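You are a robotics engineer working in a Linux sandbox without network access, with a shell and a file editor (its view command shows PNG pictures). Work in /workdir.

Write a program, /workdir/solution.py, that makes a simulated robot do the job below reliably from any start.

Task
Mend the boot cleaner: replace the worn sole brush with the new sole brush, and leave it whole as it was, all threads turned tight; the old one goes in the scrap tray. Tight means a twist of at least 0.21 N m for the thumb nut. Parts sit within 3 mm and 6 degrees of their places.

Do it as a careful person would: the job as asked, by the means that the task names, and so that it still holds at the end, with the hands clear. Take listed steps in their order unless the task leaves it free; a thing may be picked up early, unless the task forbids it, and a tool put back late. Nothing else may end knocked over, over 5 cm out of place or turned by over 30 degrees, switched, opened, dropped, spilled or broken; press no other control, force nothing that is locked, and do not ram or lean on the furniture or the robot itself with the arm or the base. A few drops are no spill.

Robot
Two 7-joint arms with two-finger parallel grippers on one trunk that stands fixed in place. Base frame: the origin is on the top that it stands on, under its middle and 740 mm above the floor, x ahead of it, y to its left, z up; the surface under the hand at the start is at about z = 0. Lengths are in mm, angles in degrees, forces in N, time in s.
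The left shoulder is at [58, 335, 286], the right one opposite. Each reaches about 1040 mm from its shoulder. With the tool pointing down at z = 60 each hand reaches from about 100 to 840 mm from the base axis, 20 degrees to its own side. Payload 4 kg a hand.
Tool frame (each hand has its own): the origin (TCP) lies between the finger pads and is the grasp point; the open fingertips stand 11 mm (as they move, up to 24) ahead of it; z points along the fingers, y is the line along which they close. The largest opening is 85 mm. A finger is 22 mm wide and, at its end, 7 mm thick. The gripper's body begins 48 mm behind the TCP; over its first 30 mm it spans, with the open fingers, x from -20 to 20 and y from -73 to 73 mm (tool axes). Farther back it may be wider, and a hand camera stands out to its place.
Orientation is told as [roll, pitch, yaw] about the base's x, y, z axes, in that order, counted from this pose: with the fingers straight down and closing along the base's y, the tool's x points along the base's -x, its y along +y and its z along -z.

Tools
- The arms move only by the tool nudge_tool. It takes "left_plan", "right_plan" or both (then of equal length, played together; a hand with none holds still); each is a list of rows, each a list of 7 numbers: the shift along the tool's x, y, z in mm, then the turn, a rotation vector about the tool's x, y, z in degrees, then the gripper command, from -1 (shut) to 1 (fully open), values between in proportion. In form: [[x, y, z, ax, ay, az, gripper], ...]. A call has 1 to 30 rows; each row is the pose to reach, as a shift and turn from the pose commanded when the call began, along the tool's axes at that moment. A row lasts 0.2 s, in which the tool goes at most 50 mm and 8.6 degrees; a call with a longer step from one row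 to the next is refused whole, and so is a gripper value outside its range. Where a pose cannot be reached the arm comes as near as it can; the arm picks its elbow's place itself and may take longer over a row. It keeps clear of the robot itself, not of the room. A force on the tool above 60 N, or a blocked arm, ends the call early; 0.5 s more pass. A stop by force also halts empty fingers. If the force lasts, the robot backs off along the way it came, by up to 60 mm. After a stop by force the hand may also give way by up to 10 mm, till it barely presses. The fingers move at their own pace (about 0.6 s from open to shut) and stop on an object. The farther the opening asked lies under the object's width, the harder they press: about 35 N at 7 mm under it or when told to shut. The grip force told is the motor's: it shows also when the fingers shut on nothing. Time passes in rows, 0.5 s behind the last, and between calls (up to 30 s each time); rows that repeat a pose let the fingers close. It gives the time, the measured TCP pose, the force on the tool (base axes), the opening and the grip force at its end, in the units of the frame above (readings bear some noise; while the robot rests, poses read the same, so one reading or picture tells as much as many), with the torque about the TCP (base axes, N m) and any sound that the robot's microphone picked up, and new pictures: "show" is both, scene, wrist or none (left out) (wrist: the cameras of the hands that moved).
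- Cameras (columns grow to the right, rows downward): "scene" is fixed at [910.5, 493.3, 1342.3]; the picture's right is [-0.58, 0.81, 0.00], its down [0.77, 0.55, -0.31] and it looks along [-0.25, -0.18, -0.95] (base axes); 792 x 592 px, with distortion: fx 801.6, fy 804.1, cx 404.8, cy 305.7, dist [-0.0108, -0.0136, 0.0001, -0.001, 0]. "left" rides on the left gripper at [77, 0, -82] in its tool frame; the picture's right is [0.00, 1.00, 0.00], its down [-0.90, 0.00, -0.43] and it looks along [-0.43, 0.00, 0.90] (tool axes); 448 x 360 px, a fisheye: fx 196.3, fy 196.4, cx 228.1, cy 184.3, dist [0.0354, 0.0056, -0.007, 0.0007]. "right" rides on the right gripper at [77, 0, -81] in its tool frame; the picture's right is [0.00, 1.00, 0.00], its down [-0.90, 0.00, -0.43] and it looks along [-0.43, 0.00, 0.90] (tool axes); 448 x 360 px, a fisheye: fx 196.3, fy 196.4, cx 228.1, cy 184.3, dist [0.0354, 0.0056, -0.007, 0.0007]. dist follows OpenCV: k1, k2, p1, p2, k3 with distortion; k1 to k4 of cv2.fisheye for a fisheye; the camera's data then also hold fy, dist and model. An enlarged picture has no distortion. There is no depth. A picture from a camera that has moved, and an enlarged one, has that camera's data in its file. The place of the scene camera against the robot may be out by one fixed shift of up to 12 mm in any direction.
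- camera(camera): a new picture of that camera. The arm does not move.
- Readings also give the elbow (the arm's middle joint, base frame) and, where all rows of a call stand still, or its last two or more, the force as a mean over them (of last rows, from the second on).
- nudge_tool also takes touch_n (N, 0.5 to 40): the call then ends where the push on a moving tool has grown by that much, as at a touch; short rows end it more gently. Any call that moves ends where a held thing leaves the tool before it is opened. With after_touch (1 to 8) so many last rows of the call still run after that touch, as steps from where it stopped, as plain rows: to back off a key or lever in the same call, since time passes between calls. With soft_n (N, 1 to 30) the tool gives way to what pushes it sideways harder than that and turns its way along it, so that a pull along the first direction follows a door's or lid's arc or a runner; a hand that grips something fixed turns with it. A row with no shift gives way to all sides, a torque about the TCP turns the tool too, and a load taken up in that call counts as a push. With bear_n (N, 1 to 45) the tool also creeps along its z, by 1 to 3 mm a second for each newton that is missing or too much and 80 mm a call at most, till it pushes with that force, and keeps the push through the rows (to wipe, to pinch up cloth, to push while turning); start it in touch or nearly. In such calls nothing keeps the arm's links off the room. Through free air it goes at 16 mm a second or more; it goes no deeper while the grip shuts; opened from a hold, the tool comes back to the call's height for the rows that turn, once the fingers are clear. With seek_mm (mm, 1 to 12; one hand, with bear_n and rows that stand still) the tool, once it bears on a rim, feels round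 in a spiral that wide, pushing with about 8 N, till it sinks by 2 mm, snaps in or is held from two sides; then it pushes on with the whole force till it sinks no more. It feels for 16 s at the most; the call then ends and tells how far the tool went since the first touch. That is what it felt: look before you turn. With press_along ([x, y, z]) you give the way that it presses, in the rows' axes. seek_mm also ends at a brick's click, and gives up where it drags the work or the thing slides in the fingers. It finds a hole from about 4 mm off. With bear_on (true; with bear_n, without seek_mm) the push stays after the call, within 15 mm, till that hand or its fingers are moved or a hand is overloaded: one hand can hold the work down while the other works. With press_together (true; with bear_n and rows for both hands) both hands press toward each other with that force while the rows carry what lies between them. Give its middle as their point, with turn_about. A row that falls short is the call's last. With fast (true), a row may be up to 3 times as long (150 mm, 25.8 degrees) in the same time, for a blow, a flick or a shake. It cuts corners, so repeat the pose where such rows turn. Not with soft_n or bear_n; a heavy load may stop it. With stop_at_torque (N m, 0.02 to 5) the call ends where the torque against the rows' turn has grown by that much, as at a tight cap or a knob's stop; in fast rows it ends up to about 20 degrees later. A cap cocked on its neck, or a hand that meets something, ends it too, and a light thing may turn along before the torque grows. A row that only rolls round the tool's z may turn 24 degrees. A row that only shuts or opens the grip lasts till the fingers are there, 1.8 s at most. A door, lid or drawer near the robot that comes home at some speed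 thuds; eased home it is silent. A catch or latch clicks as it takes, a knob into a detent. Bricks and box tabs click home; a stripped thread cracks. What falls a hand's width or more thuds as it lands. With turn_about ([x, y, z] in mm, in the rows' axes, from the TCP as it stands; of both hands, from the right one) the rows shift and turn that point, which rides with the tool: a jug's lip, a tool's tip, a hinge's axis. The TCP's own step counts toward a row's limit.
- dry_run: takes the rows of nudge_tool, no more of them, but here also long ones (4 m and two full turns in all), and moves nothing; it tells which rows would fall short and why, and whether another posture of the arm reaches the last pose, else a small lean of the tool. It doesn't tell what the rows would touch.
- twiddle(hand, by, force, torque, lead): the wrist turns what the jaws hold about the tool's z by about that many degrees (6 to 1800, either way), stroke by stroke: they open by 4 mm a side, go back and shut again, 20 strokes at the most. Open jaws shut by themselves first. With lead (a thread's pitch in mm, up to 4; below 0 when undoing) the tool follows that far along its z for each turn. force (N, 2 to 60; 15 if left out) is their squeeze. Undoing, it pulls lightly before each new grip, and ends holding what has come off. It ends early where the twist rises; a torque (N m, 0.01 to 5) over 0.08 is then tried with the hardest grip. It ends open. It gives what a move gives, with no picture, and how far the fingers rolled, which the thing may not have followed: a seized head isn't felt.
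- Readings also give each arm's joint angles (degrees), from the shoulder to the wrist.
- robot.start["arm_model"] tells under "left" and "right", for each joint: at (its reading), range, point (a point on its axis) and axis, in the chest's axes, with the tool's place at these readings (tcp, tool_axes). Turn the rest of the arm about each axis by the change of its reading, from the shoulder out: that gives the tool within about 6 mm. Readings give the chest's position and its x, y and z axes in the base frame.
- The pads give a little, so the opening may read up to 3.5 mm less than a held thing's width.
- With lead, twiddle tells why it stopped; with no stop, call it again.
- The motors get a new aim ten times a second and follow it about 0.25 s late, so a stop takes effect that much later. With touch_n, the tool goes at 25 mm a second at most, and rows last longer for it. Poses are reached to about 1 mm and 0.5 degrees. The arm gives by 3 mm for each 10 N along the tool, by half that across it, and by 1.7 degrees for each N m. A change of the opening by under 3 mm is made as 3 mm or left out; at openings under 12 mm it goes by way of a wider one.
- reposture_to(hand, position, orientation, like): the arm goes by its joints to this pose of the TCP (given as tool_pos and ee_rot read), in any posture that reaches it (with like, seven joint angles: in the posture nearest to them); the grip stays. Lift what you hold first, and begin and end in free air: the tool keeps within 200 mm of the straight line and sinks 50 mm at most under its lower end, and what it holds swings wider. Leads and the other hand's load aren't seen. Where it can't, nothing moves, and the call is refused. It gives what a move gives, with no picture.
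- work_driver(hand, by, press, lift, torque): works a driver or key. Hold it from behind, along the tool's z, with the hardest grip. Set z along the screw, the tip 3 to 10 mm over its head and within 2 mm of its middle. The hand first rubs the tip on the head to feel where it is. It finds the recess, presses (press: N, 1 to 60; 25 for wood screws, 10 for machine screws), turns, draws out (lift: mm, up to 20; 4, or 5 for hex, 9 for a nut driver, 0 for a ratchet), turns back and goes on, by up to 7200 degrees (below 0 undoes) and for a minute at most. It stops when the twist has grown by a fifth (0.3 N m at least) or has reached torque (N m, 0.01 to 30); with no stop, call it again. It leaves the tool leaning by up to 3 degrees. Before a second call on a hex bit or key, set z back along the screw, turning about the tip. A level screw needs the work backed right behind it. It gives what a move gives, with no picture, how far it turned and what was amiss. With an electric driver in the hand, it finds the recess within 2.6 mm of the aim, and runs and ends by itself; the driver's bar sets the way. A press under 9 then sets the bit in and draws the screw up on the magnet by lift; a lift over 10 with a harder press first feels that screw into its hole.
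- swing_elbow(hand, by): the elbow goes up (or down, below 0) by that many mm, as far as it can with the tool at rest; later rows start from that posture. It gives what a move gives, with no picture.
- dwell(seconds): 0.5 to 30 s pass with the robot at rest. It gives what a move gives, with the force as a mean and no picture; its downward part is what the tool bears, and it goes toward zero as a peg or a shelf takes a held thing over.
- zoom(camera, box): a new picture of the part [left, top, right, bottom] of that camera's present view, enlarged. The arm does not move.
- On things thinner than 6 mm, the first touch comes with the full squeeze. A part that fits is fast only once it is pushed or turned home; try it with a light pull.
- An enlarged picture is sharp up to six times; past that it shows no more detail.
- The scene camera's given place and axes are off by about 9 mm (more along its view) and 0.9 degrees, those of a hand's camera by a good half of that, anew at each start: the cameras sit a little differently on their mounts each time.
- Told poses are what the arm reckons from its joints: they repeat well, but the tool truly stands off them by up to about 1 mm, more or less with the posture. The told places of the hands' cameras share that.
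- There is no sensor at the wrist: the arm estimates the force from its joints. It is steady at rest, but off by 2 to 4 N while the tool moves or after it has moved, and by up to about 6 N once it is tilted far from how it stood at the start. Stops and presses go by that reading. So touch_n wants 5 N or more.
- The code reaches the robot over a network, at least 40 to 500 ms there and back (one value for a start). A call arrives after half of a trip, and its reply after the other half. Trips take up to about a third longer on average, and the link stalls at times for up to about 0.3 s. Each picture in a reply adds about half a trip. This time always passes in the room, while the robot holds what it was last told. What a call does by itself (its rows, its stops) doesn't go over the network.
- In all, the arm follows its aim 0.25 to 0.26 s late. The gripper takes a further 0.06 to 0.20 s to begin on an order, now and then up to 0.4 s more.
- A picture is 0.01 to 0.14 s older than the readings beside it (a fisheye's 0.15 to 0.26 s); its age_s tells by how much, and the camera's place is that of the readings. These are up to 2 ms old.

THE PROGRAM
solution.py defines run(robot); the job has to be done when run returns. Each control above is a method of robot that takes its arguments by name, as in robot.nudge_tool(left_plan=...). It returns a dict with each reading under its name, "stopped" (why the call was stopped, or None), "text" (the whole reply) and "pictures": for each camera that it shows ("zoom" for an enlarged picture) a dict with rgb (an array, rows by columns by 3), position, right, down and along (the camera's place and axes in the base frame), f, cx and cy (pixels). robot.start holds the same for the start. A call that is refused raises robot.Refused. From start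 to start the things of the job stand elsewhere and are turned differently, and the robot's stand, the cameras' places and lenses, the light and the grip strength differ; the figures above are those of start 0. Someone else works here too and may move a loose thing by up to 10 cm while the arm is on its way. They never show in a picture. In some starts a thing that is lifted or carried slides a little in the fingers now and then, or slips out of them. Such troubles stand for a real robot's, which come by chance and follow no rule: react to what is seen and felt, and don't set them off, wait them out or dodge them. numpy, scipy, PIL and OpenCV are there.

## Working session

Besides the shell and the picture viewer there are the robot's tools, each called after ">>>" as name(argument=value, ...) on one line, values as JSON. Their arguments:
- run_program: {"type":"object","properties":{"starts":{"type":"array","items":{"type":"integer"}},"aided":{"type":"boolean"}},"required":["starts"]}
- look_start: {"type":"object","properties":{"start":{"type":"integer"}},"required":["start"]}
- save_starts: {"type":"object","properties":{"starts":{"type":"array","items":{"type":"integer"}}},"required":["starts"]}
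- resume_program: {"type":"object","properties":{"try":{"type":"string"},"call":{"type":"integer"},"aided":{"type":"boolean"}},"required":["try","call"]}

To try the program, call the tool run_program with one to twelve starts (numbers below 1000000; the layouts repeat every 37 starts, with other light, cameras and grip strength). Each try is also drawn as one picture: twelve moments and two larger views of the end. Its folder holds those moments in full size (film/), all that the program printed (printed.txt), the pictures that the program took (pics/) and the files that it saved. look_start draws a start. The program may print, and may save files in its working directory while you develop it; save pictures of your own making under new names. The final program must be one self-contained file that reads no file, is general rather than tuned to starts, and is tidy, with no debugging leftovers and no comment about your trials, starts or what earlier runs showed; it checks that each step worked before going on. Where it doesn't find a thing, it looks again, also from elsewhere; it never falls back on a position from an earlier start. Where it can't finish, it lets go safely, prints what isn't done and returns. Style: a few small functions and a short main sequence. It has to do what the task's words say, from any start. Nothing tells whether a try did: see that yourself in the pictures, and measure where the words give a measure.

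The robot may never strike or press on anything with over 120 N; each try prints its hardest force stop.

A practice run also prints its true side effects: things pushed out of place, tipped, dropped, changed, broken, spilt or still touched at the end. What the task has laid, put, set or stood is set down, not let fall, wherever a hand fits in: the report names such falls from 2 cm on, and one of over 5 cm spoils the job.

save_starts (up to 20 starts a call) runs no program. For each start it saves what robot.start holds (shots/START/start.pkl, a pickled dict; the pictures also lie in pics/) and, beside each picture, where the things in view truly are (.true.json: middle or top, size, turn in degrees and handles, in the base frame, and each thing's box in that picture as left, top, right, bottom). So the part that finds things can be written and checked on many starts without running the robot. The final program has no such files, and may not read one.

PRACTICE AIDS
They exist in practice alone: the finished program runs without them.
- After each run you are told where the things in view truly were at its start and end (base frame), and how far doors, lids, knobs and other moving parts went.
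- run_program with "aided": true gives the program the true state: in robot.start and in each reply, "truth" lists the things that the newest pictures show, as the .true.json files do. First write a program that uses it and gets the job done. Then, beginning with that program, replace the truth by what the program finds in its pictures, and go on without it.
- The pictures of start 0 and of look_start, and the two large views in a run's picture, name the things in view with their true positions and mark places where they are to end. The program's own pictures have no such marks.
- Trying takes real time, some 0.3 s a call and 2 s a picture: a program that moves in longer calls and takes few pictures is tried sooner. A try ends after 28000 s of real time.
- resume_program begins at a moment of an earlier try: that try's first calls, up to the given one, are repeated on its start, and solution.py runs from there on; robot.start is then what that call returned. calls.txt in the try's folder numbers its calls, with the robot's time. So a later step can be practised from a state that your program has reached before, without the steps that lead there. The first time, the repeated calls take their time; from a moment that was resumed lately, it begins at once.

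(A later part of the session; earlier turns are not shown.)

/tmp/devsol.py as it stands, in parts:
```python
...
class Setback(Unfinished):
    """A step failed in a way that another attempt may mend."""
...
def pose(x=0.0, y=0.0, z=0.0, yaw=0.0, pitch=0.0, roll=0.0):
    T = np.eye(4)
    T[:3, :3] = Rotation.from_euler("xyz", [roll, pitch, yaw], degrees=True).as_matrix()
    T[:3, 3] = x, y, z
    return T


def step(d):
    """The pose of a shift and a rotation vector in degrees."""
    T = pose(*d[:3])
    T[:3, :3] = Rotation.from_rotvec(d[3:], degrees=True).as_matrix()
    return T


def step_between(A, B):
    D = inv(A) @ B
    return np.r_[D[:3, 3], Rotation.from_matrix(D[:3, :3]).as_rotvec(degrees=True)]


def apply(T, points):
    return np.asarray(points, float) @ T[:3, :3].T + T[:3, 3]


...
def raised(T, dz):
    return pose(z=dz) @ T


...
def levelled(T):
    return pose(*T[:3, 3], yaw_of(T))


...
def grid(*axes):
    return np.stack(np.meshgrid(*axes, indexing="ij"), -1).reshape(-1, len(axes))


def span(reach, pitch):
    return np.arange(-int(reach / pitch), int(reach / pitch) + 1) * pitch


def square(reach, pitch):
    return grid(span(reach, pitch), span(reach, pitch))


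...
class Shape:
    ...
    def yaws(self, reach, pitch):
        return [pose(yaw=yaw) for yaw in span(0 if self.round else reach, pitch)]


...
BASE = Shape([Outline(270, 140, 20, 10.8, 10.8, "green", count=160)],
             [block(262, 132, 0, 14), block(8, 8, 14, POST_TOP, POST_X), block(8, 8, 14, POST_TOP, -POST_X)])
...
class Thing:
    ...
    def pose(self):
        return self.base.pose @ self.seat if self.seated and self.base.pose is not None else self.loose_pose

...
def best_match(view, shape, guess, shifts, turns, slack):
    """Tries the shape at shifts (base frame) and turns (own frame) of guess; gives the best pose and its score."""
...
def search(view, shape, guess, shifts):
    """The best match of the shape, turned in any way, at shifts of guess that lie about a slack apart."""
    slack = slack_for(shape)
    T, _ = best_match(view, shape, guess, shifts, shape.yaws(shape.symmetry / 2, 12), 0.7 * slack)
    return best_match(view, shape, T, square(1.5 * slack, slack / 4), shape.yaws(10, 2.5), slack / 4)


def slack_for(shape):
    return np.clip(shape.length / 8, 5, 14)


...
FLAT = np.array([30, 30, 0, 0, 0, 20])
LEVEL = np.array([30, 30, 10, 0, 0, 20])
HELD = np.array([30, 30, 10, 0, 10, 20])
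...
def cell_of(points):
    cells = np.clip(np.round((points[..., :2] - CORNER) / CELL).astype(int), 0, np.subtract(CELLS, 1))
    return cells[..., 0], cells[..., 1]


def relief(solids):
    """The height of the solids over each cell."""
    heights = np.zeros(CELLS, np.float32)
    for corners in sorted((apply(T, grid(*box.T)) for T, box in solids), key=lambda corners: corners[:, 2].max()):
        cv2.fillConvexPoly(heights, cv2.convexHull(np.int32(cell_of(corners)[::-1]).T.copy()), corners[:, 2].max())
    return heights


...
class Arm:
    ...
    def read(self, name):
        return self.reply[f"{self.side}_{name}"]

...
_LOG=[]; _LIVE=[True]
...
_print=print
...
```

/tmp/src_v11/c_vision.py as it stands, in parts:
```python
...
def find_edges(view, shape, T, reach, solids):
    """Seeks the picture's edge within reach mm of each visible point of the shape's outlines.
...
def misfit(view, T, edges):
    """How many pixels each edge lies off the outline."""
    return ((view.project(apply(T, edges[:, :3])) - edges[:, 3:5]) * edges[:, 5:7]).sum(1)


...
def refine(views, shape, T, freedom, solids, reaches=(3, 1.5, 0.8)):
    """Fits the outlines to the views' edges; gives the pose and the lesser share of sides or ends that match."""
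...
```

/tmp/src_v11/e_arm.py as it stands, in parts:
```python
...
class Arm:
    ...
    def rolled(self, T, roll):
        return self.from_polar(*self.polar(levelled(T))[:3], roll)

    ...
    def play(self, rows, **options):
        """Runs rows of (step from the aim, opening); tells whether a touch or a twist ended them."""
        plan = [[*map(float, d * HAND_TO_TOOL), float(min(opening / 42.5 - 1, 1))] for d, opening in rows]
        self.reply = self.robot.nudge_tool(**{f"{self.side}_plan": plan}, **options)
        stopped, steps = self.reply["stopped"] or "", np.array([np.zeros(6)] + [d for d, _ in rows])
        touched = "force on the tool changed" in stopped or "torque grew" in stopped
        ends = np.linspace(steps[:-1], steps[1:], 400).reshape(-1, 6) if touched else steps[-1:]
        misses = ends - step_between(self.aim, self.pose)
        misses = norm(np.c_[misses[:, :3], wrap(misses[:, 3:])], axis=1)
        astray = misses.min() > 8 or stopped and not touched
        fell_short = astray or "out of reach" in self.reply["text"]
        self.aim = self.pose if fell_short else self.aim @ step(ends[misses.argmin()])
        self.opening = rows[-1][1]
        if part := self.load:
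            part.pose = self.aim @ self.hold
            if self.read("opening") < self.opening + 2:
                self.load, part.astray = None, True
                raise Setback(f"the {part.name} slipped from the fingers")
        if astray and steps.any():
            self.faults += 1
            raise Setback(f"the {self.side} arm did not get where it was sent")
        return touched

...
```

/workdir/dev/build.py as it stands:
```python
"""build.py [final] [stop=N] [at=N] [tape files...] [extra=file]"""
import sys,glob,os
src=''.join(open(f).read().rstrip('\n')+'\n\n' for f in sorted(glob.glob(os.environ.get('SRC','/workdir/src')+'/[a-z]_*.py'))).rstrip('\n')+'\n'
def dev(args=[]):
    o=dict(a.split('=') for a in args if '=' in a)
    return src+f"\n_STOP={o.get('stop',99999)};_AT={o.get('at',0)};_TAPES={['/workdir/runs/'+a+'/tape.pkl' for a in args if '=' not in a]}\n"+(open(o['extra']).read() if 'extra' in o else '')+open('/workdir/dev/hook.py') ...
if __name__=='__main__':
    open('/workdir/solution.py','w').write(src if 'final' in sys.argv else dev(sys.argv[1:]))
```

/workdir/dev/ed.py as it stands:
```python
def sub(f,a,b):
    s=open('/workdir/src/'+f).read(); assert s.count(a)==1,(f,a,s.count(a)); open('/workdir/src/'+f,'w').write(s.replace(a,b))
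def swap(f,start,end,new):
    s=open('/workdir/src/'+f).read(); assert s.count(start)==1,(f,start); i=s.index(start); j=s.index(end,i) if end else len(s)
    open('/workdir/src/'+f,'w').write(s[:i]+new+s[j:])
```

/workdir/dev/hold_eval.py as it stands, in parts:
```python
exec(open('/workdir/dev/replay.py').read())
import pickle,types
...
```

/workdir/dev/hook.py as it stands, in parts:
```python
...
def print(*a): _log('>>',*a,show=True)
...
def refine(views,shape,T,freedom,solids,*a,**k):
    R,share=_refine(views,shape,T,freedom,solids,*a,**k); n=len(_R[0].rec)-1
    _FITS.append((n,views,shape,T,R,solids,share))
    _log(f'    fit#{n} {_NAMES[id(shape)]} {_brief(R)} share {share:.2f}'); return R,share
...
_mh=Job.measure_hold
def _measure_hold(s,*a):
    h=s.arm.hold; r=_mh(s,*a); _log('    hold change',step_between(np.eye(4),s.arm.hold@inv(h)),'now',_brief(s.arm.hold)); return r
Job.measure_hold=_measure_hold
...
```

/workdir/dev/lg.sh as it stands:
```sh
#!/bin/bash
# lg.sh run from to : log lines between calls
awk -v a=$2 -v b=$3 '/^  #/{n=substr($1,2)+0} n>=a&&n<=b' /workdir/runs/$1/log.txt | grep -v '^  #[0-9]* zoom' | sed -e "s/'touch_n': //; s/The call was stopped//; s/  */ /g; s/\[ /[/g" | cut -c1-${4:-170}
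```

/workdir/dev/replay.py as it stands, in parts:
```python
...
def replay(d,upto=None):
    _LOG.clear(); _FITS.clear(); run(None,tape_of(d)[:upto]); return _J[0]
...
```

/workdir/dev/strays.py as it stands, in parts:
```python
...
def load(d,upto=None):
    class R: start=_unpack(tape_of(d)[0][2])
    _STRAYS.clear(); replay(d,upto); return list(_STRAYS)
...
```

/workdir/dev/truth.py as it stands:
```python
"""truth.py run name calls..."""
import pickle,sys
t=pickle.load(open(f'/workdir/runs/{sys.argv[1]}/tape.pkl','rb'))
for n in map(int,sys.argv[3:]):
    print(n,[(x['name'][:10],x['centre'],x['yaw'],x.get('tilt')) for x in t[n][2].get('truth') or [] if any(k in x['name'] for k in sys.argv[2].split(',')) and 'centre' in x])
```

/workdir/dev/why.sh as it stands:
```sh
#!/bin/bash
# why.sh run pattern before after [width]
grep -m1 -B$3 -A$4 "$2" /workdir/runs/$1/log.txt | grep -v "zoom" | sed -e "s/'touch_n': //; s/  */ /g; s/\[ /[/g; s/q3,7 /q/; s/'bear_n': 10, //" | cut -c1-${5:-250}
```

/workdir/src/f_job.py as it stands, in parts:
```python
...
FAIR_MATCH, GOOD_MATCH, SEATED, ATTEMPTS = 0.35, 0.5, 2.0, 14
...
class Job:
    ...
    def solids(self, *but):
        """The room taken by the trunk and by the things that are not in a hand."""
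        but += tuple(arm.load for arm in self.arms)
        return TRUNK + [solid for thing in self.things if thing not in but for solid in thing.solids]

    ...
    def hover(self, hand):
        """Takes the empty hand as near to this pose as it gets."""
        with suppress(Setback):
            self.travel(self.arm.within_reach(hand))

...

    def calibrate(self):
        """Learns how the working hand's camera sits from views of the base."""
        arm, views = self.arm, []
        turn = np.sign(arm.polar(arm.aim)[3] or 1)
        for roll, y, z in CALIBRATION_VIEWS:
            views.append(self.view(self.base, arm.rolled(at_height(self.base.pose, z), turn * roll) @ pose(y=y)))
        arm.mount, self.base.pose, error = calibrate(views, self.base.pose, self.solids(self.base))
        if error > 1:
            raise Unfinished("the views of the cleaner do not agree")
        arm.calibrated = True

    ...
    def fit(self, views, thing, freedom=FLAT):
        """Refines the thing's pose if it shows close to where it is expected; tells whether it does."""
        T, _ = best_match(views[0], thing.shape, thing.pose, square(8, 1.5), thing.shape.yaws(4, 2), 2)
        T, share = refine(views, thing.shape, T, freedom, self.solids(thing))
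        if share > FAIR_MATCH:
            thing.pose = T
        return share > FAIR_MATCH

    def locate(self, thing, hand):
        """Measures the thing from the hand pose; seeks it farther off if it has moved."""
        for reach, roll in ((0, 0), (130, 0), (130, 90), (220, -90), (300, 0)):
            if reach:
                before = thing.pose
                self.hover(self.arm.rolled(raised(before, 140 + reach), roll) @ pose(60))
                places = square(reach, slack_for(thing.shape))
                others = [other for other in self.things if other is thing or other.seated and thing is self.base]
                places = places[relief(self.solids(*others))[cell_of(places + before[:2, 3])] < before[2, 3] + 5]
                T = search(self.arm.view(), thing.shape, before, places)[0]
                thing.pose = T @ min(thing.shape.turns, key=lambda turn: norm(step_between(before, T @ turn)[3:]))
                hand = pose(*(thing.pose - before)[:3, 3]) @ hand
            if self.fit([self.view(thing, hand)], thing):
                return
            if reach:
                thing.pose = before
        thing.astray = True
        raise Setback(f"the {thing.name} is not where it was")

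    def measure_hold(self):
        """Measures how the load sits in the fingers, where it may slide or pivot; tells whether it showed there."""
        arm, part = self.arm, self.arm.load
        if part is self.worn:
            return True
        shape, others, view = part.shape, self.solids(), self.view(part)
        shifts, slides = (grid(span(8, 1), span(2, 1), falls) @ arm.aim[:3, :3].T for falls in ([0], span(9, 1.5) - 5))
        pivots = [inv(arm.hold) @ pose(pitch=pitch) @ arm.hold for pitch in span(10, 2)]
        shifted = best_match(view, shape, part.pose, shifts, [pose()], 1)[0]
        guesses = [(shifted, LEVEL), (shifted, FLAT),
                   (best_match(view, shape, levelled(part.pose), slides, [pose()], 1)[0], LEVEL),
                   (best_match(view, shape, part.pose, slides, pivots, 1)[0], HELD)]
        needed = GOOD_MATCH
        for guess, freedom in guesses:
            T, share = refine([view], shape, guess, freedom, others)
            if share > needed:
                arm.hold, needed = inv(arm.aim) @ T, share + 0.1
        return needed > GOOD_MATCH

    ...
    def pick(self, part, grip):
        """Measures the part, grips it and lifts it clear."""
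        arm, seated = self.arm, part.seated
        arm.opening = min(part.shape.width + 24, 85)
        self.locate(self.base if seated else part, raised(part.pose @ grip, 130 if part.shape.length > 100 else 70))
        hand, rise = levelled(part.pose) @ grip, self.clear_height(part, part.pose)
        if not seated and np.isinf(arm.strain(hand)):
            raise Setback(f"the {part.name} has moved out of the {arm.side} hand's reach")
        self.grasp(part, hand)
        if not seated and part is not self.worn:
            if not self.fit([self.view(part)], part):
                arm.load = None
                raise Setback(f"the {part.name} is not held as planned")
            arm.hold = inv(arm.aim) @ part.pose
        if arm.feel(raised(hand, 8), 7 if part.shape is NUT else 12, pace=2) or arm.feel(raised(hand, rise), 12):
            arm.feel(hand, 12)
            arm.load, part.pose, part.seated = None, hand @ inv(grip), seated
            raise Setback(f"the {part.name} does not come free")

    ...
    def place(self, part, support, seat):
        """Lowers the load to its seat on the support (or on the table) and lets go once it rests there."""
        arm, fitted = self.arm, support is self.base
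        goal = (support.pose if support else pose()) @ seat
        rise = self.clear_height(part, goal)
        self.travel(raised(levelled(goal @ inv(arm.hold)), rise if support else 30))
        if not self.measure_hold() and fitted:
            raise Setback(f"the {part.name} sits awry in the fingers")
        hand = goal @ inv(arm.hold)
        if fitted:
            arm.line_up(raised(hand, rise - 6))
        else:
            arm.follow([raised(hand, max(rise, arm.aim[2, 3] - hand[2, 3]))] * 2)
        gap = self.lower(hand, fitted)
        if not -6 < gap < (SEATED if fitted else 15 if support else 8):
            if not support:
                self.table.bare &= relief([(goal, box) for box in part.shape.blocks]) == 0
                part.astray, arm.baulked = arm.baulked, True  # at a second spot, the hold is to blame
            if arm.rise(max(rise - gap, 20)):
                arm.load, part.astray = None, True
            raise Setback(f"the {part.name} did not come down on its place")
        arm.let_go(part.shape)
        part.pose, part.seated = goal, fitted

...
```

View /tmp/m.png

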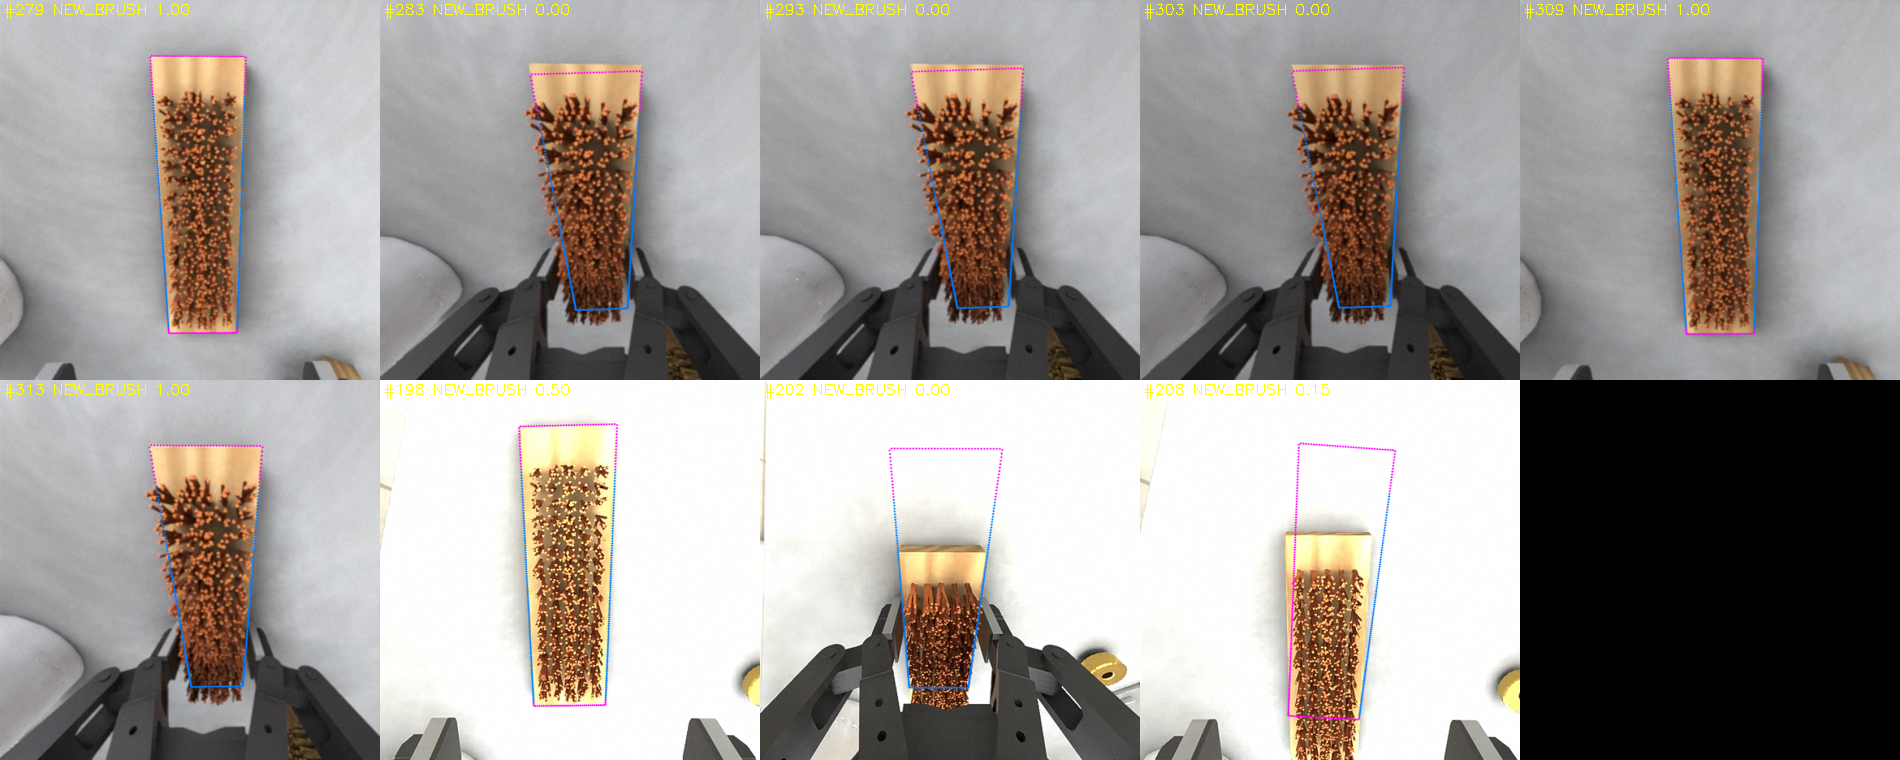

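```bash
cd /workdir; cat > /tmp/e.py <<'E'
exec(open('/workdir/dev/ed.py').read())
sub('f_job.py','''        if not seated and part is not self.worn:
            if not self.fit([self.view(part)], part):
                arm.load = None
                raise Setback(f"the {part.name} is not held as planned")
            arm.hold = inv(arm.aim) @ part.pose
''','''        if not seated and not self.measure_hold(lifted=False):
            arm.load = None
            raise Setback(f"the {part.name} is not held as planned")
''')
swap('f_job.py','    def measure_hold(self):','        needed = GOOD_MATCH','''    def measure_hold(self, lifted):
        """Measures how the load sits in the fingers, where it may slide or pivot once lifted; tells if it showed."""
        arm, part = self.arm, self.arm.load
        if part is self.worn:
            return True
        shape, others, view = part.shape, self.solids(), self.view(part)
        shifts, slides = (grid(span(8, 1), span(2, 1), falls) @ arm.aim[:3, :3].T for falls in ([0], span(9, 1.5) - 5))
        pivots = [inv(arm.hold) @ pose(pitch=pitch) @ arm.hold for pitch in span(10, 2)]
        shifted = best_match(view, shape, part.pose, shifts, [pose()], 1)[0]
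        guesses = [(part.pose, FLAT), (shifted, FLAT)]
        if lifted:
            guesses[:0] = [(shifted, LEVEL),
                           (best_match(view, shape, levelled(part.pose), slides, [pose()], 1)[0], LEVEL),
                           (best_match(view, shape, part.pose, slides, pivots, 1)[0], HELD)]
''')
sub('f_job.py','if not self.measure_hold() and fitted:','if not self.measure_hold(lifted=True) and fitted:')
sub('../dev/hook.py','def _measure_hold(s,*a):\n    h=s.arm.hold; r=_mh(s,*a);','def _measure_hold(s,*a,**k):\n    h=s.arm.hold; r=_mh(s,*a,**k);')
E
python3 /tmp/e.py; bash dev/lg.sh 040_start47 125 158 170 | grep -v "fit#\|locate"; python3 - <<'E'
import pickle
t=pickle.load(open('/workdir/runs/040_start47/tape.pkl','rb'))
for n in (109,110,111,112,113): r=t[n][2]; print(n,r['left_joint angles'],r['left_elbow'],r['stopped'],[(x['centre'],x['tilt']) for x in r['truth'] if 'nut' in x['name'] or 'base' in x['name']])
E
```

```text
 #125 l 21 t393.7 p[158.5 -41.1 214.4] r[0. -0.3 117.9] F[-0.9 -0.8 -1.5] Tz0.15 o54.4/0.0 q3,7 -22,-21 
 #126 l 4 t395.2 p[158.6 -40.9 214.2] r[0. -0.3 117.7] F[-0.8 -0.8 -1.4] Tz0.15 o54.4/0.0 q3,7 -22,-21 
 #128 l 8 t397.7 p[158.3 -40.7 168.5] r[0. -0.3 117.7] F[-0.5 -0.5 0.8] Tz-0.08 o54.4/0.1 q3,7 -21,-23 
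 #129 l 1 {6.0} t399.3 p[158.1 -39.8 144.1] r[0. -0.3 117.7] F[0.3 0.7 -0.6] Tz0.05 o54.4/0.1 q3,7 -20,-24 
 #130 l 1 t400.6 p[158.3 -39.6 144.2] r[0. -0.3 117.7] F[0.9 1. -0.1] Tz0.04 o29.9/37.4 q3,7 -20,-24 
 #131 l 5 {7} t401.9 p[158.2 -39.9 144.1] r[0. -0.4 117.7] F[0.5 1.3 0.2] Tz0.15 o29.9/37.4 q3,7 -20,-24 ['STOP3 touch']
 #132 l 1 {12} t402.7 p[158.2 -40. 144. ] r[0. -0.4 117.7] F[0.4 1.2 0.3] Tz0.15 o29.9/37.7 q3,7 -20,-24 
>> the thumb nut does not come free; trying again
 #133 l 1 t403.7 p[158.2 -40. 144. ] r[0. -0.3 117.7] F[0.3 1. 0.3] Tz0.15 o47.9/0.0 q3,7 -20,-24 
 #134 l 1 {15} t405.6 p[158.2 -40.1 174.4] r[0. -0.3 117.8] F[1. 0.1 0. ] Tz0.19 o47.9/0.1 q3,7 -21,-22 
take_off thumb nut
 #135 l 8 t407.9 p[158. -39.8 217.2] r[0. -0.2 105.1] F[-0.4 -0.8 -2. ] Tz0.07 o43.9/0.0 q3,7 -25,-9 
 #137 l 21 t413.0 p[158.8 -40.9 170.5] r[0.1 -0.1 -21.3] F[0.6 -0.4 0.1] Tz0.13 o43.9/0.0 q3,7 -55,96 
 #138 l 2 t414.0 p[158.8 -41. 170.7] r[0. -0.1 -21.2] F[0.7 -0.5 0.1] Tz0.13 o43.9/0.1 q3,7 -55,96 
 #139 l swing_elbow {'by': 200} t415.9 p[158.9 -40.9 170.3] r[0.2 0. -21.2] F[0.1 0. -0.1] Tz-0.03 o43.9/0.1 q3,7 -25,114 ['left hand out of reach, approached as far as t
 #140 l 1 {6.0} t417.6 p[158.6 -41. 144.8] r[0.2 0. -21.2] F[-0.9 0.3 -0.6] Tz0.05 o43.9/0.1 q3,7 -24,112 
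 #141 l 19 t422.6 p[159. -40.8 145.2] r[0.1 0. -129. ] F[0.2 0.4 0.7] Tz0.11 o29.6/37.6 q3,7 56,-93 
 #142 l 19 t427.4 p[159.1 -41.3 145.2] r[0. 0.1 -21.1] F[0.2 -0.6 -2.8] Tz0.01 o44.5/0.1 q3,7 -52,94 
 #143 l 1 t428.7 p[159.1 -41.3 145.1] r[0. 0.1 -21.1] F[0.2 -0.5 -1.9] Tz0.0 o49.0/0.0 q3,7 -52,94 
 #144 l 1 {15} t430.6 p[158.6 -40.9 175.7] r[0. 0.1 -21.1] F[0.4 -1.8 -2.8] Tz0.16 o49.0/0.1 q3,7 -55,97 
move thumb nut
pick thumb nut
 #145 l 21 t435.8 p[159. -42.1 215. ] r[0. -0.1 118. ] F[-0.3 -1.2 -0.5] Tz0.02 o54.7/0.1 q3,7 -22,-21 
 #146 l 4 t437.2 p[159. -41.9 214.6] r[0. -0.1 117.9] F[-0.3 -1.4 -0.4] Tz0.02 o54.7/0.1 q3,7 -22,-21 
 #148 l 8 t439.7 p[159.2 -40.1 168.3] r[0. -0.1 117.9] F[0.3 -0.4 -0.7] Tz0.18 o54.7/0.1 q3,7 -21,-23 
 #149 l 1 {6.0} t441.3 p[158.8 -39.5 143.8] r[0. -0.1 117.8] F[-0.8 -0.1 0.2] Tz0.09 o54.4/0.0 q3,7 -21,-24 
 #150 l 1 t442.8 p[158.7 -39.4 144. ] r[0. -0.1 117.9] F[-0.4 1.3 0.9] Tz0.05 o28.9/37.4 q3,7 -21,-24 
 #151 l 5 {7} t444.4 p[159.1 -40.3 152.2] r[0. -0.1 117.8] F[0. 1.5 -1.7] Tz-0.09 o28.9/38.1 q3,7 -21,-24 
 #152 l 1 {12} t445.5 p[159.3 -39.7 162. ] r[0. -0.1 117.9] F[0.3 0.9 -1.5] Tz-0.02 o28.9/37.6 q3,7 -21,-23 
place thumb nut
 #153 l 20 t450.1 p[218.9 140.9 57.6] r[-0.3 -0.1 134.9] F[0.3 1.2 -1.2] Tz0.15 o28.9/37.7 q3,7 -8,-19 
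 hold change [-1.3 0.2 -0.8 0. 0. 0. ] now [-1.3 0.2 -27.8 -90. 0. 0. ]
 #155 l 2 t451.6 p[218.2 141.4 57.2] r[-0.3 -0.1 134.9] F[0. -0.2 -1.6] Tz0.19 o28.9/38.1 q3,7 -8,-19 
 #156 l 1 {6.0} t453.1 p[218.9 141.8 35.8] r[-0.3 -0.1 134.9] F[-0.6 0.5 -0.2] Tz0.19 o28.9/37.2 q3,7 -4,-20 
 #157 l 12 {6.0} t455.4 p[218.5 141.5 27.7] r[-0.3 -0.1 134.9] F[-0.6 1.2 0.7] Tz0.08 o28.9/37.9 q3,7 -3,-20 ['STOP9 touch']
 lowered thumb nut off [-0.3 -0.6 -0.4 -0.3 -0.1 -0.1]
 #158 l 1 t456.5 p[218.5 141.5 27.7] r[-0.3 -0.1 134.9] F[-0.4 0.9 0.3] Tz0.09 o48.3/0.0 q3,7 -3,-20 
109 [59.9, 24.1, -20.0, 111.7, 11.1, 46.3, -24.0] [150.1, 185.9, 671.0] None [([248.0, 6.0, 62.0], 0), ([160.0, -41.0, 124.0], 0), ([254.0, -280.0, 8.0], 0)]
110 [59.6, 23.3, -20.3, 111.0, 10.7, 47.7, -23.6] [148.0, 191.0, 673.1] None [([248.0, 6.0, 62.0], 0), ([159.0, -41.0, 124.0], 0), ([254.0, -280.0, 8.0], 0)]
111 [59.6, 23.2, -20.3, 111.1, 10.6, 47.7, -23.6] [147.9, 192.0, 673.1] stopped in row 1 (left hand): the force on the tool changed by as much as was asked; the commanded pose now lies on the row's line, as far along as the tool got [([247.0, 6.0, 62.0], 0), ([159.0, -41.0, 124.0], 0), ([254.0, -280.0, 8.0], 0)]
112 [59.6, 23.2, -20.4, 111.1, 10.6, 47.7, -23.6] [147.9, 192.0, 673.1] stopped in row 1 (left hand): the force on the tool changed by as much as was asked; the commanded pose now lies on the row's line, as far along as the tool got [([247.0, 6.0, 62.0], 0), ([159.0, -41.0, 124.0], 0), ([254.0, -280.0, 8.0], 0)]
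113 [59.6, 23.2, -20.4, 111.1, 10.7, 47.7, -23.6] [147.9, 192.0, 673.1] None [([247.0, 6.0, 62.0], 0), ([159.0, -41.0, 124.0], 0), ([254.0, -280.0, 8.0], 0)]
```

```bash
cd /workdir; bash dev/why.sh 040_start51 "did not get where" 8 5 170;  bash dev/why.sh 039_start88 "fetch new" 1 0 170; bash dev/why.sh 040_start56 "is not where it was" 22 12 150
```

```text
 #181 r 16 t516.3 p[764.8 -236.4 120.5] r[-0.1 0.2 -172.6] F[-0.1 1.2 -1.2] Tz-0.05 o68.1/0.0 q8,1 
 fit#182 NEW_BRUSH [912.7 -215.9 0. -92.4 0. 0. ] share 0.90
fetch new sole brush
 #183 r 18 t522.0 p[906.6 -217.1 87.2] r[25.6 4.4 -91.3] F[-0.3 1. -1.7] Tz-0.16 o74.1/0.0 q-2,80 
 #184 r 2 {6.0} t524.7 p[906.6 -216.7 36.6] r[25.6 4.4 -91.3] F[-0.3 1.9 -0.5] Tz-0.03 o74.1/0.1 q-2,80 
 #185 r 1 t526.3 p[910.1 -216.3 52.1] r[26.4 4.5 -91.2] F[-1. 0.7 8.6] Tz-0.3 o41.7/35.3 q-2,80 
 #186 r 14 t529.8 p[751.2 -152.9 60.4] r[25.1 4.5 -74. ] F[-0.6 0.7 -2.7] Tz-0.09 o41.1/34.2 q-9,92 
>> the right arm did not get where it was sent; trying again
recover new sole brush
 #187 r 21 {6.0} t532.5 p[751. -153.3 52.6] r[25.1 4.4 -73.9] F[0.2 0.5 -1.5] Tz0.0 o41.1/34.1 q-9,92 ['STOP10 touch']
 #188 r 1 t533.6 p[751. -153.2 52.5] r[25.1 4.5 -73.9] F[0. 0.7 -1.3] Tz0.01 o68.1/0.2 q-9,92 
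 #189 r 1 {15} t535.4 p[750.7 -153. 82.2] r[25.1 4.5 -73.9] F[0.3 0.6 -2.6] Tz-0.19 o68.1/0.0 q-10,92 
move new sole brush base
 fit#204 NEW_BRUSH [913.8 -219.1 0. 87. 0. 0. ] share 0.89
fetch new sole brush
 fit#301 SIDE_BRUSH [157.5 117. 0. 118. 0. 0. ] share 0.00
 #302 l 10 t769.9 p[148. 152.1 269.5] r[0. 0.2 116.6] F[-0.9 -0.8 1. ] Tz-0.08 o74.5/0.1 q4,-2 
 #303 camera {'camera': 'left'}
 #304 l 10 t773.2 p[215.7 139.9 136.3] r[-0.2 0.1 120.1] F[-0.3 -0.9 0.1] Tz-0.07 o74.5/0.1 q12,13 
 fit#305 SIDE_BRUSH [217.1 132.5 0. 8.4 0. 0. ] share 0.19
 #306 l 18 t778.0 p[110.8 94. 269.6] r[0.1 0.1 -153.3] F[-0.6 -0.6 -0.5] Tz-0.23 o74.5/0.0 q-4,-104 
 #307 camera {'camera': 'left'}
 #308 l 18 t783.0 p[269.2 158.3 137.2] r[-0.1 0.2 120.1] F[0.1 -1.1 -0.4] Tz-0.14 o74.5/0.0 q10,25 
 fit#309 SIDE_BRUSH [219.4 135.4 0. 1.9 0. 0. ] share 0.00
 #310 l 19 t788.0 p[217.9 148.2 360.1] r[-0.3 0.1 26.6] F[-0.8 -1.7 0.6] Tz-0.18 o74.5/0.0 q9,102 
 #311 camera {'camera': 'left'}
 #312 l 19 t793.4 p[331.4 163.2 135.9] r[0.1 0.3 119.9] F[-0.8 -0.8 0.8] Tz-0.31 o74.5/0.1 q17,38 
 fit#313 SIDE_BRUSH [227.6 125.8 0. 178.3 0. 0. ] share 0.24
 #314 l 15 t797.6 p[148.2 152.6 440.3] r[0.1 0.3 116.7] F[-0.9 0.1 -0.2] Tz-0.12 o74.5/0.1 q1,-0 
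 #315 camera {'camera': 'left'}
 #316 l 17 t803.1 p[395.1 167.6 136.5] r[0.1 0.4 120.1] F[0.1 -0.6 0.1] Tz-0.11 o74.5/0.0 q20,46 
 fit#317 SIDE_BRUSH [227.3 124.9 0. -6.3 0. 0. ] share 0.23
>> the side brush is not where it was; trying again
 #318 l 1 t804.7 p[395. 167.7 136.5] r[0.1 0.4 120.1] F[0.3 -0.7 0.2] Tz-0.12 o68.3/0.1 q20,46 
 #319 l 1 {15} t806.6 p[395. 168.1 167.2] r[0.1 0.4 120.1] F[-0.7 0.1 0.5] Tz-0.21 o68.3/0.1 q21,44 
recover side brush
track_down side brush
 #320 l 14 t810.2 p[163.4 121.4 340.2] r[0. 0. 116.5] F[-0.5 -1.4 0.5] Tz-0.13 o68.3/0.0 q4,-1 
 #321 camera {'camera': 'left'}
 #322 l 1 t811.8 p[163.5 121.5 340.1] r[0. 0. 116.5] F[-0.5 -1.3 0.7] Tz-0.12 o68.3/0.1 q4,-1 
 #323 l 18 t816.3 p[389.2 331.9 660.4] r[0.1 40.1 -179.9] F[0.2 -0.7 0.6] Tz-0.18 o68.3/0.1 q18,-14 
 #324 r 5 t818.1 p[419.6 -330. 479.8] r[0.4 -0.3 179.9] F[-2.1 -1.4 0.4] Tz0.04 o85.2/0.1 q38,6 
 #325 r 21 t823.1 p[252.7 118.2 143.5] r[0.5 -0.1 140.8] F[-2.2 0. 0.6] Tz0.03 o85.2/0.1 q28,-89 
 #326 r 2 t824.2 p[252.6 118.2 143.7] r[0.5 -0.1 140.8] F[-2.3 0. 0.5] Tz0.02 o85.2/0.0 q28,-89 
```

```bash
cd /workdir; python3 dev/truth.py 040_start56 side 190 230 270 301 305 | cut -c1-200; bash dev/lg.sh 040_start56 326 352 130 | grep -v "fit#"; grep -n "slipped" -B4 runs/040_start56/log.txt | head -8 | cut -c1-150
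```

```text
190 [('side brush', [98.0, -182.0, 38.0], -165.0, 0), ('side brush', [159.0, 130.0, 38.0], 120.0, 0)]
230 [('side brush', [98.0, -182.0, 38.0], -165.0, 0), ('side brush', [159.0, 130.0, 38.0], 120.0, 0)]
270 [('side brush', [98.0, -182.0, 38.0], -165.0, 0), ('side brush', [159.0, 130.0, 38.0], 120.0, 0)]
301 [('side brush', [167.0, -31.0, 72.0], 27.0, 0), ('side brush', [222.0, 137.0, 38.0], 114.0, 0)]
305 [('side brush', [167.0, -31.0, 72.0], 27.0, 0), ('side brush', [222.0, 137.0, 38.0], 114.0, 0)]
 #326 r 2 t824.2 p[252.6 118.2 143.7] r[0.5 -0.1 140.8] F[-2.3 0. 0.5] Tz0.02 o85.2/0.0 q3,7 28,-89 
 #328 r 21 t829.6 p[238.3 183.6 144.2] r[-0.2 -0.6 -109.1] F[-2. -2.2 0.9] Tz-0.07 o85.2/0.0 q3,7 -1,-0 
 #330 r 21 t834.9 p[184.5 144.8 146.1] r[-0.4 0.4 0.9] F[-1.3 0.5 -0.8] Tz-0.05 o85.2/0.0 q3,7 -30,88 
 rest [223.1 134.9 37.5] tilt 0 yaw 116 xz 0.0 overlap 0.88 | true [([222.0, 137.0, 38.0], 0, 114.0)]
move side brush base
locate base
 #332 r 21 t841.3 p[323. 65.8 175.1] r[-0.3 -0.6 -138.5] F[-0.6 -0.1 -0.2] Tz-0.04 o85.2/0.1 q3,7 5,-11 
 #333 r 6 t843.3 p[335.9 55.6 178.9] r[0.1 -0.8 -152.5] F[-2.3 0.7 2.3] Tz0.02 o85.2/0.0 q3,7 9,-22 
pick side brush
locate side brush
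 #335 r 19 t848.4 p[228.8 123.4 136. ] r[0.6 -0.1 115.8] F[-1.7 0.9 0.9] Tz-0.04 o74.5/0.1 q3,7 31,-114 
 #337 r 8 t851.2 p[226. 126. 105.] r[0.6 -0.1 113.9] F[-0.6 -1.2 0. ] Tz-0.04 o74.5/0.1 q3,7 30,-115 
 #338 r 1 {6.0} t853.5 p[225.9 126.2 65.3] r[0.7 -0.1 113.9] F[-1.7 1.2 2.8] Tz0.2 o74.5/0.0 q3,7 28,-113 
 #339 r 1 t854.9 p[225.9 126.2 65.2] r[0.6 -0.1 113.9] F[-1. 0.8 3.3] Tz0.16 o50.0/42.7 q3,7 28,-113 
 #341 r 5 {12} t857.1 p[227. 125.8 73.5] r[0.6 -0.2 113.9] F[-0.2 1.3 2.6] Tz-0.07 o50.0/43.7 q3,7 28,-113 
 #342 r 3 {12} t862.9 p[228.3 126.6 201.4] r[0.6 -0.2 113.9] F[-2.1 -1.8 1. ] Tz-0.19 o50.0/43.6 q3,7 34,-119 
place side brush base
 #343 r 19 t867.5 p[335.8 55.7 203. ] r[0.1 -0.8 -153. ] F[-3.3 -0.5 -1.8] Tz-0.09 o50.0/43.7 q3,7 11,-22 
 hold change [1. 0.1 -1. 0. 0. 0.2] now [0.2 0.3 -66.6 -0. 0. 0. ]
 #345 r 3 t869.4 p[335.6 55. 195.6] r[0.1 -0.8 -153.1] F[-1.9 -0.3 -1.2] Tz-0.03 o50.0/44.0 q3,7 11,-22 
 #346 r 4 t871.0 p[335.3 55.6 195.8] r[0.1 -0.8 -153. ] F[-0.7 -1.7 0.7] Tz-0.04 o50.0/43.9 q3,7 13,-21 
 #347 r 4 t872.5 p[335.8 55. 195.5] r[0.1 -0.8 -153. ] F[-0.2 -0.9 0.3] Tz0.04 o50.0/43.1 q3,7 12,-21 
 #348 r 4 t874.1 p[335.3 55.7 195.5] r[0.1 -0.7 -153.5] F[-2.3 1.5 1.2] Tz0.02 o50.0/44.0 q3,7 12,-22 
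 #349 r 4 t875.6 p[335.3 55.4 195.7] r[0.1 -0.8 -153. ] F[-1.7 0.5 2. ] Tz0.17 o50.0/44.2 q3,7 12,-21 
 #350 r 2 {6.0} t877.7 p[334.9 55.4 174. ] r[0.1 -0.8 -153. ] F[-2.1 0.6 0. ] Tz-0.01 o50.0/43.5 q3,7 12,-21 ['STOP1 touch']
 #351 r 2 {'bear_n': 10, 'seek_mm': 4} t886.7 p[335.3 54.5 99.2] r[0.6 -0.6 -153. ] F[-1.4 -0.6 2.1] Tz0.03 o50.0/44.0 q3,7 10,-20
 #352 r 6 {6.0} t888.3 p[335.2 54.5 99.2] r[0.6 -0.6 -153. ] F[-1.6 -0.7 2.1] Tz0.05 o50.0/43.8 q3,7 10,-21 ['STOP4 touch']
 lowered side brush off [0.8 0.6 -1.2 0.6 -0.6 -0.1]
318-  #216 r 4  t592.6 p[233.2   2.4 158.1] r[   0.1   -0.4 -152.7] F[-1.9 -0.3 -0.6] Tz-0.07 o50.0/43.8 q3,7 13,-28 
319-  #217 r 4  t594.1 p[233.8   2.4 158.8] r[   0.1   -0.4 -152.7] F[-2.9 -0.9  0.1] Tz0.1 o50.0/44.0 q3,7 13,-28 
320-  #218 r 4  t595.7 p[233.6   2.8 158.9] r[   0.1   -0.4 -152.7] F[-3.4  1.2 -0.5] Tz0.08 o50.0/43.9 q3,7 13,-28 
321-  #219 r 3 {'touch_n': 6.0} t599.2 p[233.5   1.7  85.8] r[   0.1   -0.5 -152.7] F[-2.9  1.5 -0.9] Tz0.06 o34.3/0.0 q3,7 10,-26 ['STOP3 the held th
322:>> the new sole brush slipped from the fingers; trying again
```

```bash
cd /workdir; cat > /tmp/e.py <<'E'
exec(open('/workdir/dev/ed.py').read())
swap('f_job.py','        for reach, roll in ((0, 0), (130, 0)','        thing.astray = True','''        before = thing.pose
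        if self.fit([self.view(thing, hand)], thing):
            return
        others = [other for other in self.things if other is thing or other.seated and thing is self.base]
        for reach, roll in ((130, 0), (130, 90), (220, -90), (300, 0)):
            self.hover(self.arm.rolled(raised(before, 140 + reach), roll) @ pose(60))
            places = square(reach, slack_for(thing.shape))
            places = places[relief(self.solids(*others))[cell_of(places + before[:2, 3])] < before[2, 3] + 5]
            T = search(self.arm.view(), thing.shape, before, places)[0]
            thing.pose = T @ min(thing.shape.turns, key=lambda turn: norm(step_between(before, T @ turn)[3:]))
            if self.fit([self.view(thing, pose(*(thing.pose - before)[:3, 3]) @ hand)], thing):
                return
            thing.pose = before
''')
sub('e_arm.py','''        astray = misses.min() > 8 or stopped and not touched
''','''        astray = misses.min() > 8 and steps.any() or stopped and not touched
''')
E
python3 /tmp/e.py; grep -n "def fit" -A8 src/f_job.py; grep -c "" src/f_job.py; grep -n "self.fit(" src/f_job.py
```

```text
137:    def fit(self, views, thing, freedom=FLAT):
138-        """Refines the thing's pose if it shows close to where it is expected; tells whether it does."""
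139-        T, _ = best_match(views[0], thing.shape, thing.pose, square(8, 1.5), thing.shape.yaws(4, 2), 2)
140-        T, share = refine(views, thing.shape, T, freedom, self.solids(thing))
141-        if share > FAIR_MATCH:
142-            thing.pose = T
143-        return share > FAIR_MATCH
144-
145-    def locate(self, thing, hand):
602
148:        if self.fit([self.view(thing, hand)], thing):
157:            if self.fit([self.view(thing, pose(*(thing.pose - before)[:3, 3]) @ hand)], thing):
```

```bash
cd /workdir; cat > /tmp/e.py <<'E'
exec(open('/workdir/dev/ed.py').read())
swap('f_job.py','    def fit(self, views','        if share > FAIR_MATCH:\n            thing.pose = T','''    def fit(self, thing, hand):
        """Refines the thing's pose if it shows from the hand pose close to where it is expected; tells whether so."""
        view = self.view(thing, hand)
        T, _ = best_match(view, thing.shape, thing.pose, square(8, 1.5), thing.shape.yaws(4, 2), 2)
        T, share = refine([view], thing.shape, T, FLAT, self.solids(thing))
''')
sub('f_job.py','self.fit([self.view(thing, hand)], thing)','self.fit(thing, hand)')
sub('f_job.py','self.fit([self.view(thing, pose(*(thing.pose - before)[:3, 3]) @ hand)], thing)','self.fit(thing, pose(*(thing.pose - before)[:3, 3]) @ hand)')
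E
python3 /tmp/e.py; grep -n "refine(" src/*.py; grep -n "def refine" -A18 src/c_vision.py | head -3; python3 dev/build.py; python3 - <<'E'
exec(open('/workdir/dev/replay.py').read())
replay('040_start57'); _print(_LOG[-3:])
E
```

```text
src/c_vision.py:137:def refine(views, shape, T, freedom, solids, reaches=(3, 1.5, 0.8)):
src/c_vision.py:162:    own = [refine([v], BASE, best_match(v, BASE, T, square(24, 3), BASE.yaws(4, 2), 3)[0], FREE, solids)[0]
src/f_job.py:141:        T, share = refine([view], thing.shape, T, FLAT, self.solids(thing))
src/f_job.py:180:            T, share = refine([view], shape, guess, freedom, others)
src/f_job.py:192:            T, share = refine([arm.view(apply(seat, part.shape.corners))], part.shape, seat, FLAT, self.solids(part))
137:def refine(views, shape, T, freedom, solids, reaches=(3, 1.5, 0.8)):
138-    """Fits the outlines to the views' edges; gives the pose and the lesser share of sides or ends that match."""
139-    freedom = freedom * [1, 1, 1, 1, 1, not shape.round]
['>> The boot cleaner is mended.', "  #384 l 2 {'touch_n': 15} t1144.3 p[569.5 298.9 250.8] r[ 0.1 -0.5 67.7] F[ 0.2 -0.9  1.5] Tz-0.08 o48.0/0.2 q3,7 -33,94 ", 'calls 384 time 1144.3 cpu 23']
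```

```bash
cd /workdir; cat > /tmp/e.py <<'E'
exec(open('/workdir/dev/ed.py').read())
swap('c_vision.py','def refine(views','def calibrate(','''def refine(view, shape, T, freedom, solids):
    """Fits the outlines to the view's edges; gives the pose and the lesser share of sides or ends that match."""
    freedom = freedom * [1, 1, 1, 1, 1, not shape.round]
    for reach in (3, 1.5, 0.8):
        edges, in_sight = find_edges(view, shape, T, reach, solids)
        if len(edges) < 15:
            return T, 0.0
        fit = least_squares(lambda d: np.r_[misfit(view, T @ step(d * freedom), edges), d], np.zeros(6),
                            loss="cauchy", f_scale=max(0.7, reach), max_nfev=25)
        T = T @ step(fit.x * freedom)
    grain, on_end = edges[:, 7:].T
    close = np.bincount(on_end > 0, np.abs(fit.fun[:-6]) < np.maximum(1.0, 0.6 / grain), minlength=2)
    return T, (close / np.maximum(in_sight, [10, 20])).min()


''')
sub('c_vision.py','refine([v], BASE','refine(v, BASE')
sub('f_job.py','refine([view], thing.shape','refine(view, thing.shape')
sub('f_job.py','refine([view], shape','refine(view, shape')
sub('f_job.py','refine([arm.view(apply(seat, part.shape.corners))],','refine(arm.view(apply(seat, part.shape.corners)),')
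sub('../dev/hook.py','_FITS.append((n,views,','_FITS.append((n,[views],')
E
python3 /tmp/e.py; python3 dev/build.py; python3 - <<'E'
exec(open('/workdir/dev/replay.py').read())
replay('040_start57'); _print(_LOG[-3:])
E
rm -rf /tmp/src_v12; cp -r src /tmp/src_v12
```

```text
['>> The boot cleaner is mended.', "  #384 l 2 {'touch_n': 15} t1144.3 p[569.5 298.9 250.8] r[ 0.1 -0.5 67.7] F[ 0.2 -0.9  1.5] Tz-0.08 o48.0/0.2 q3,7 -33,94 ", 'calls 384 time 1144.3 cpu 23']
```

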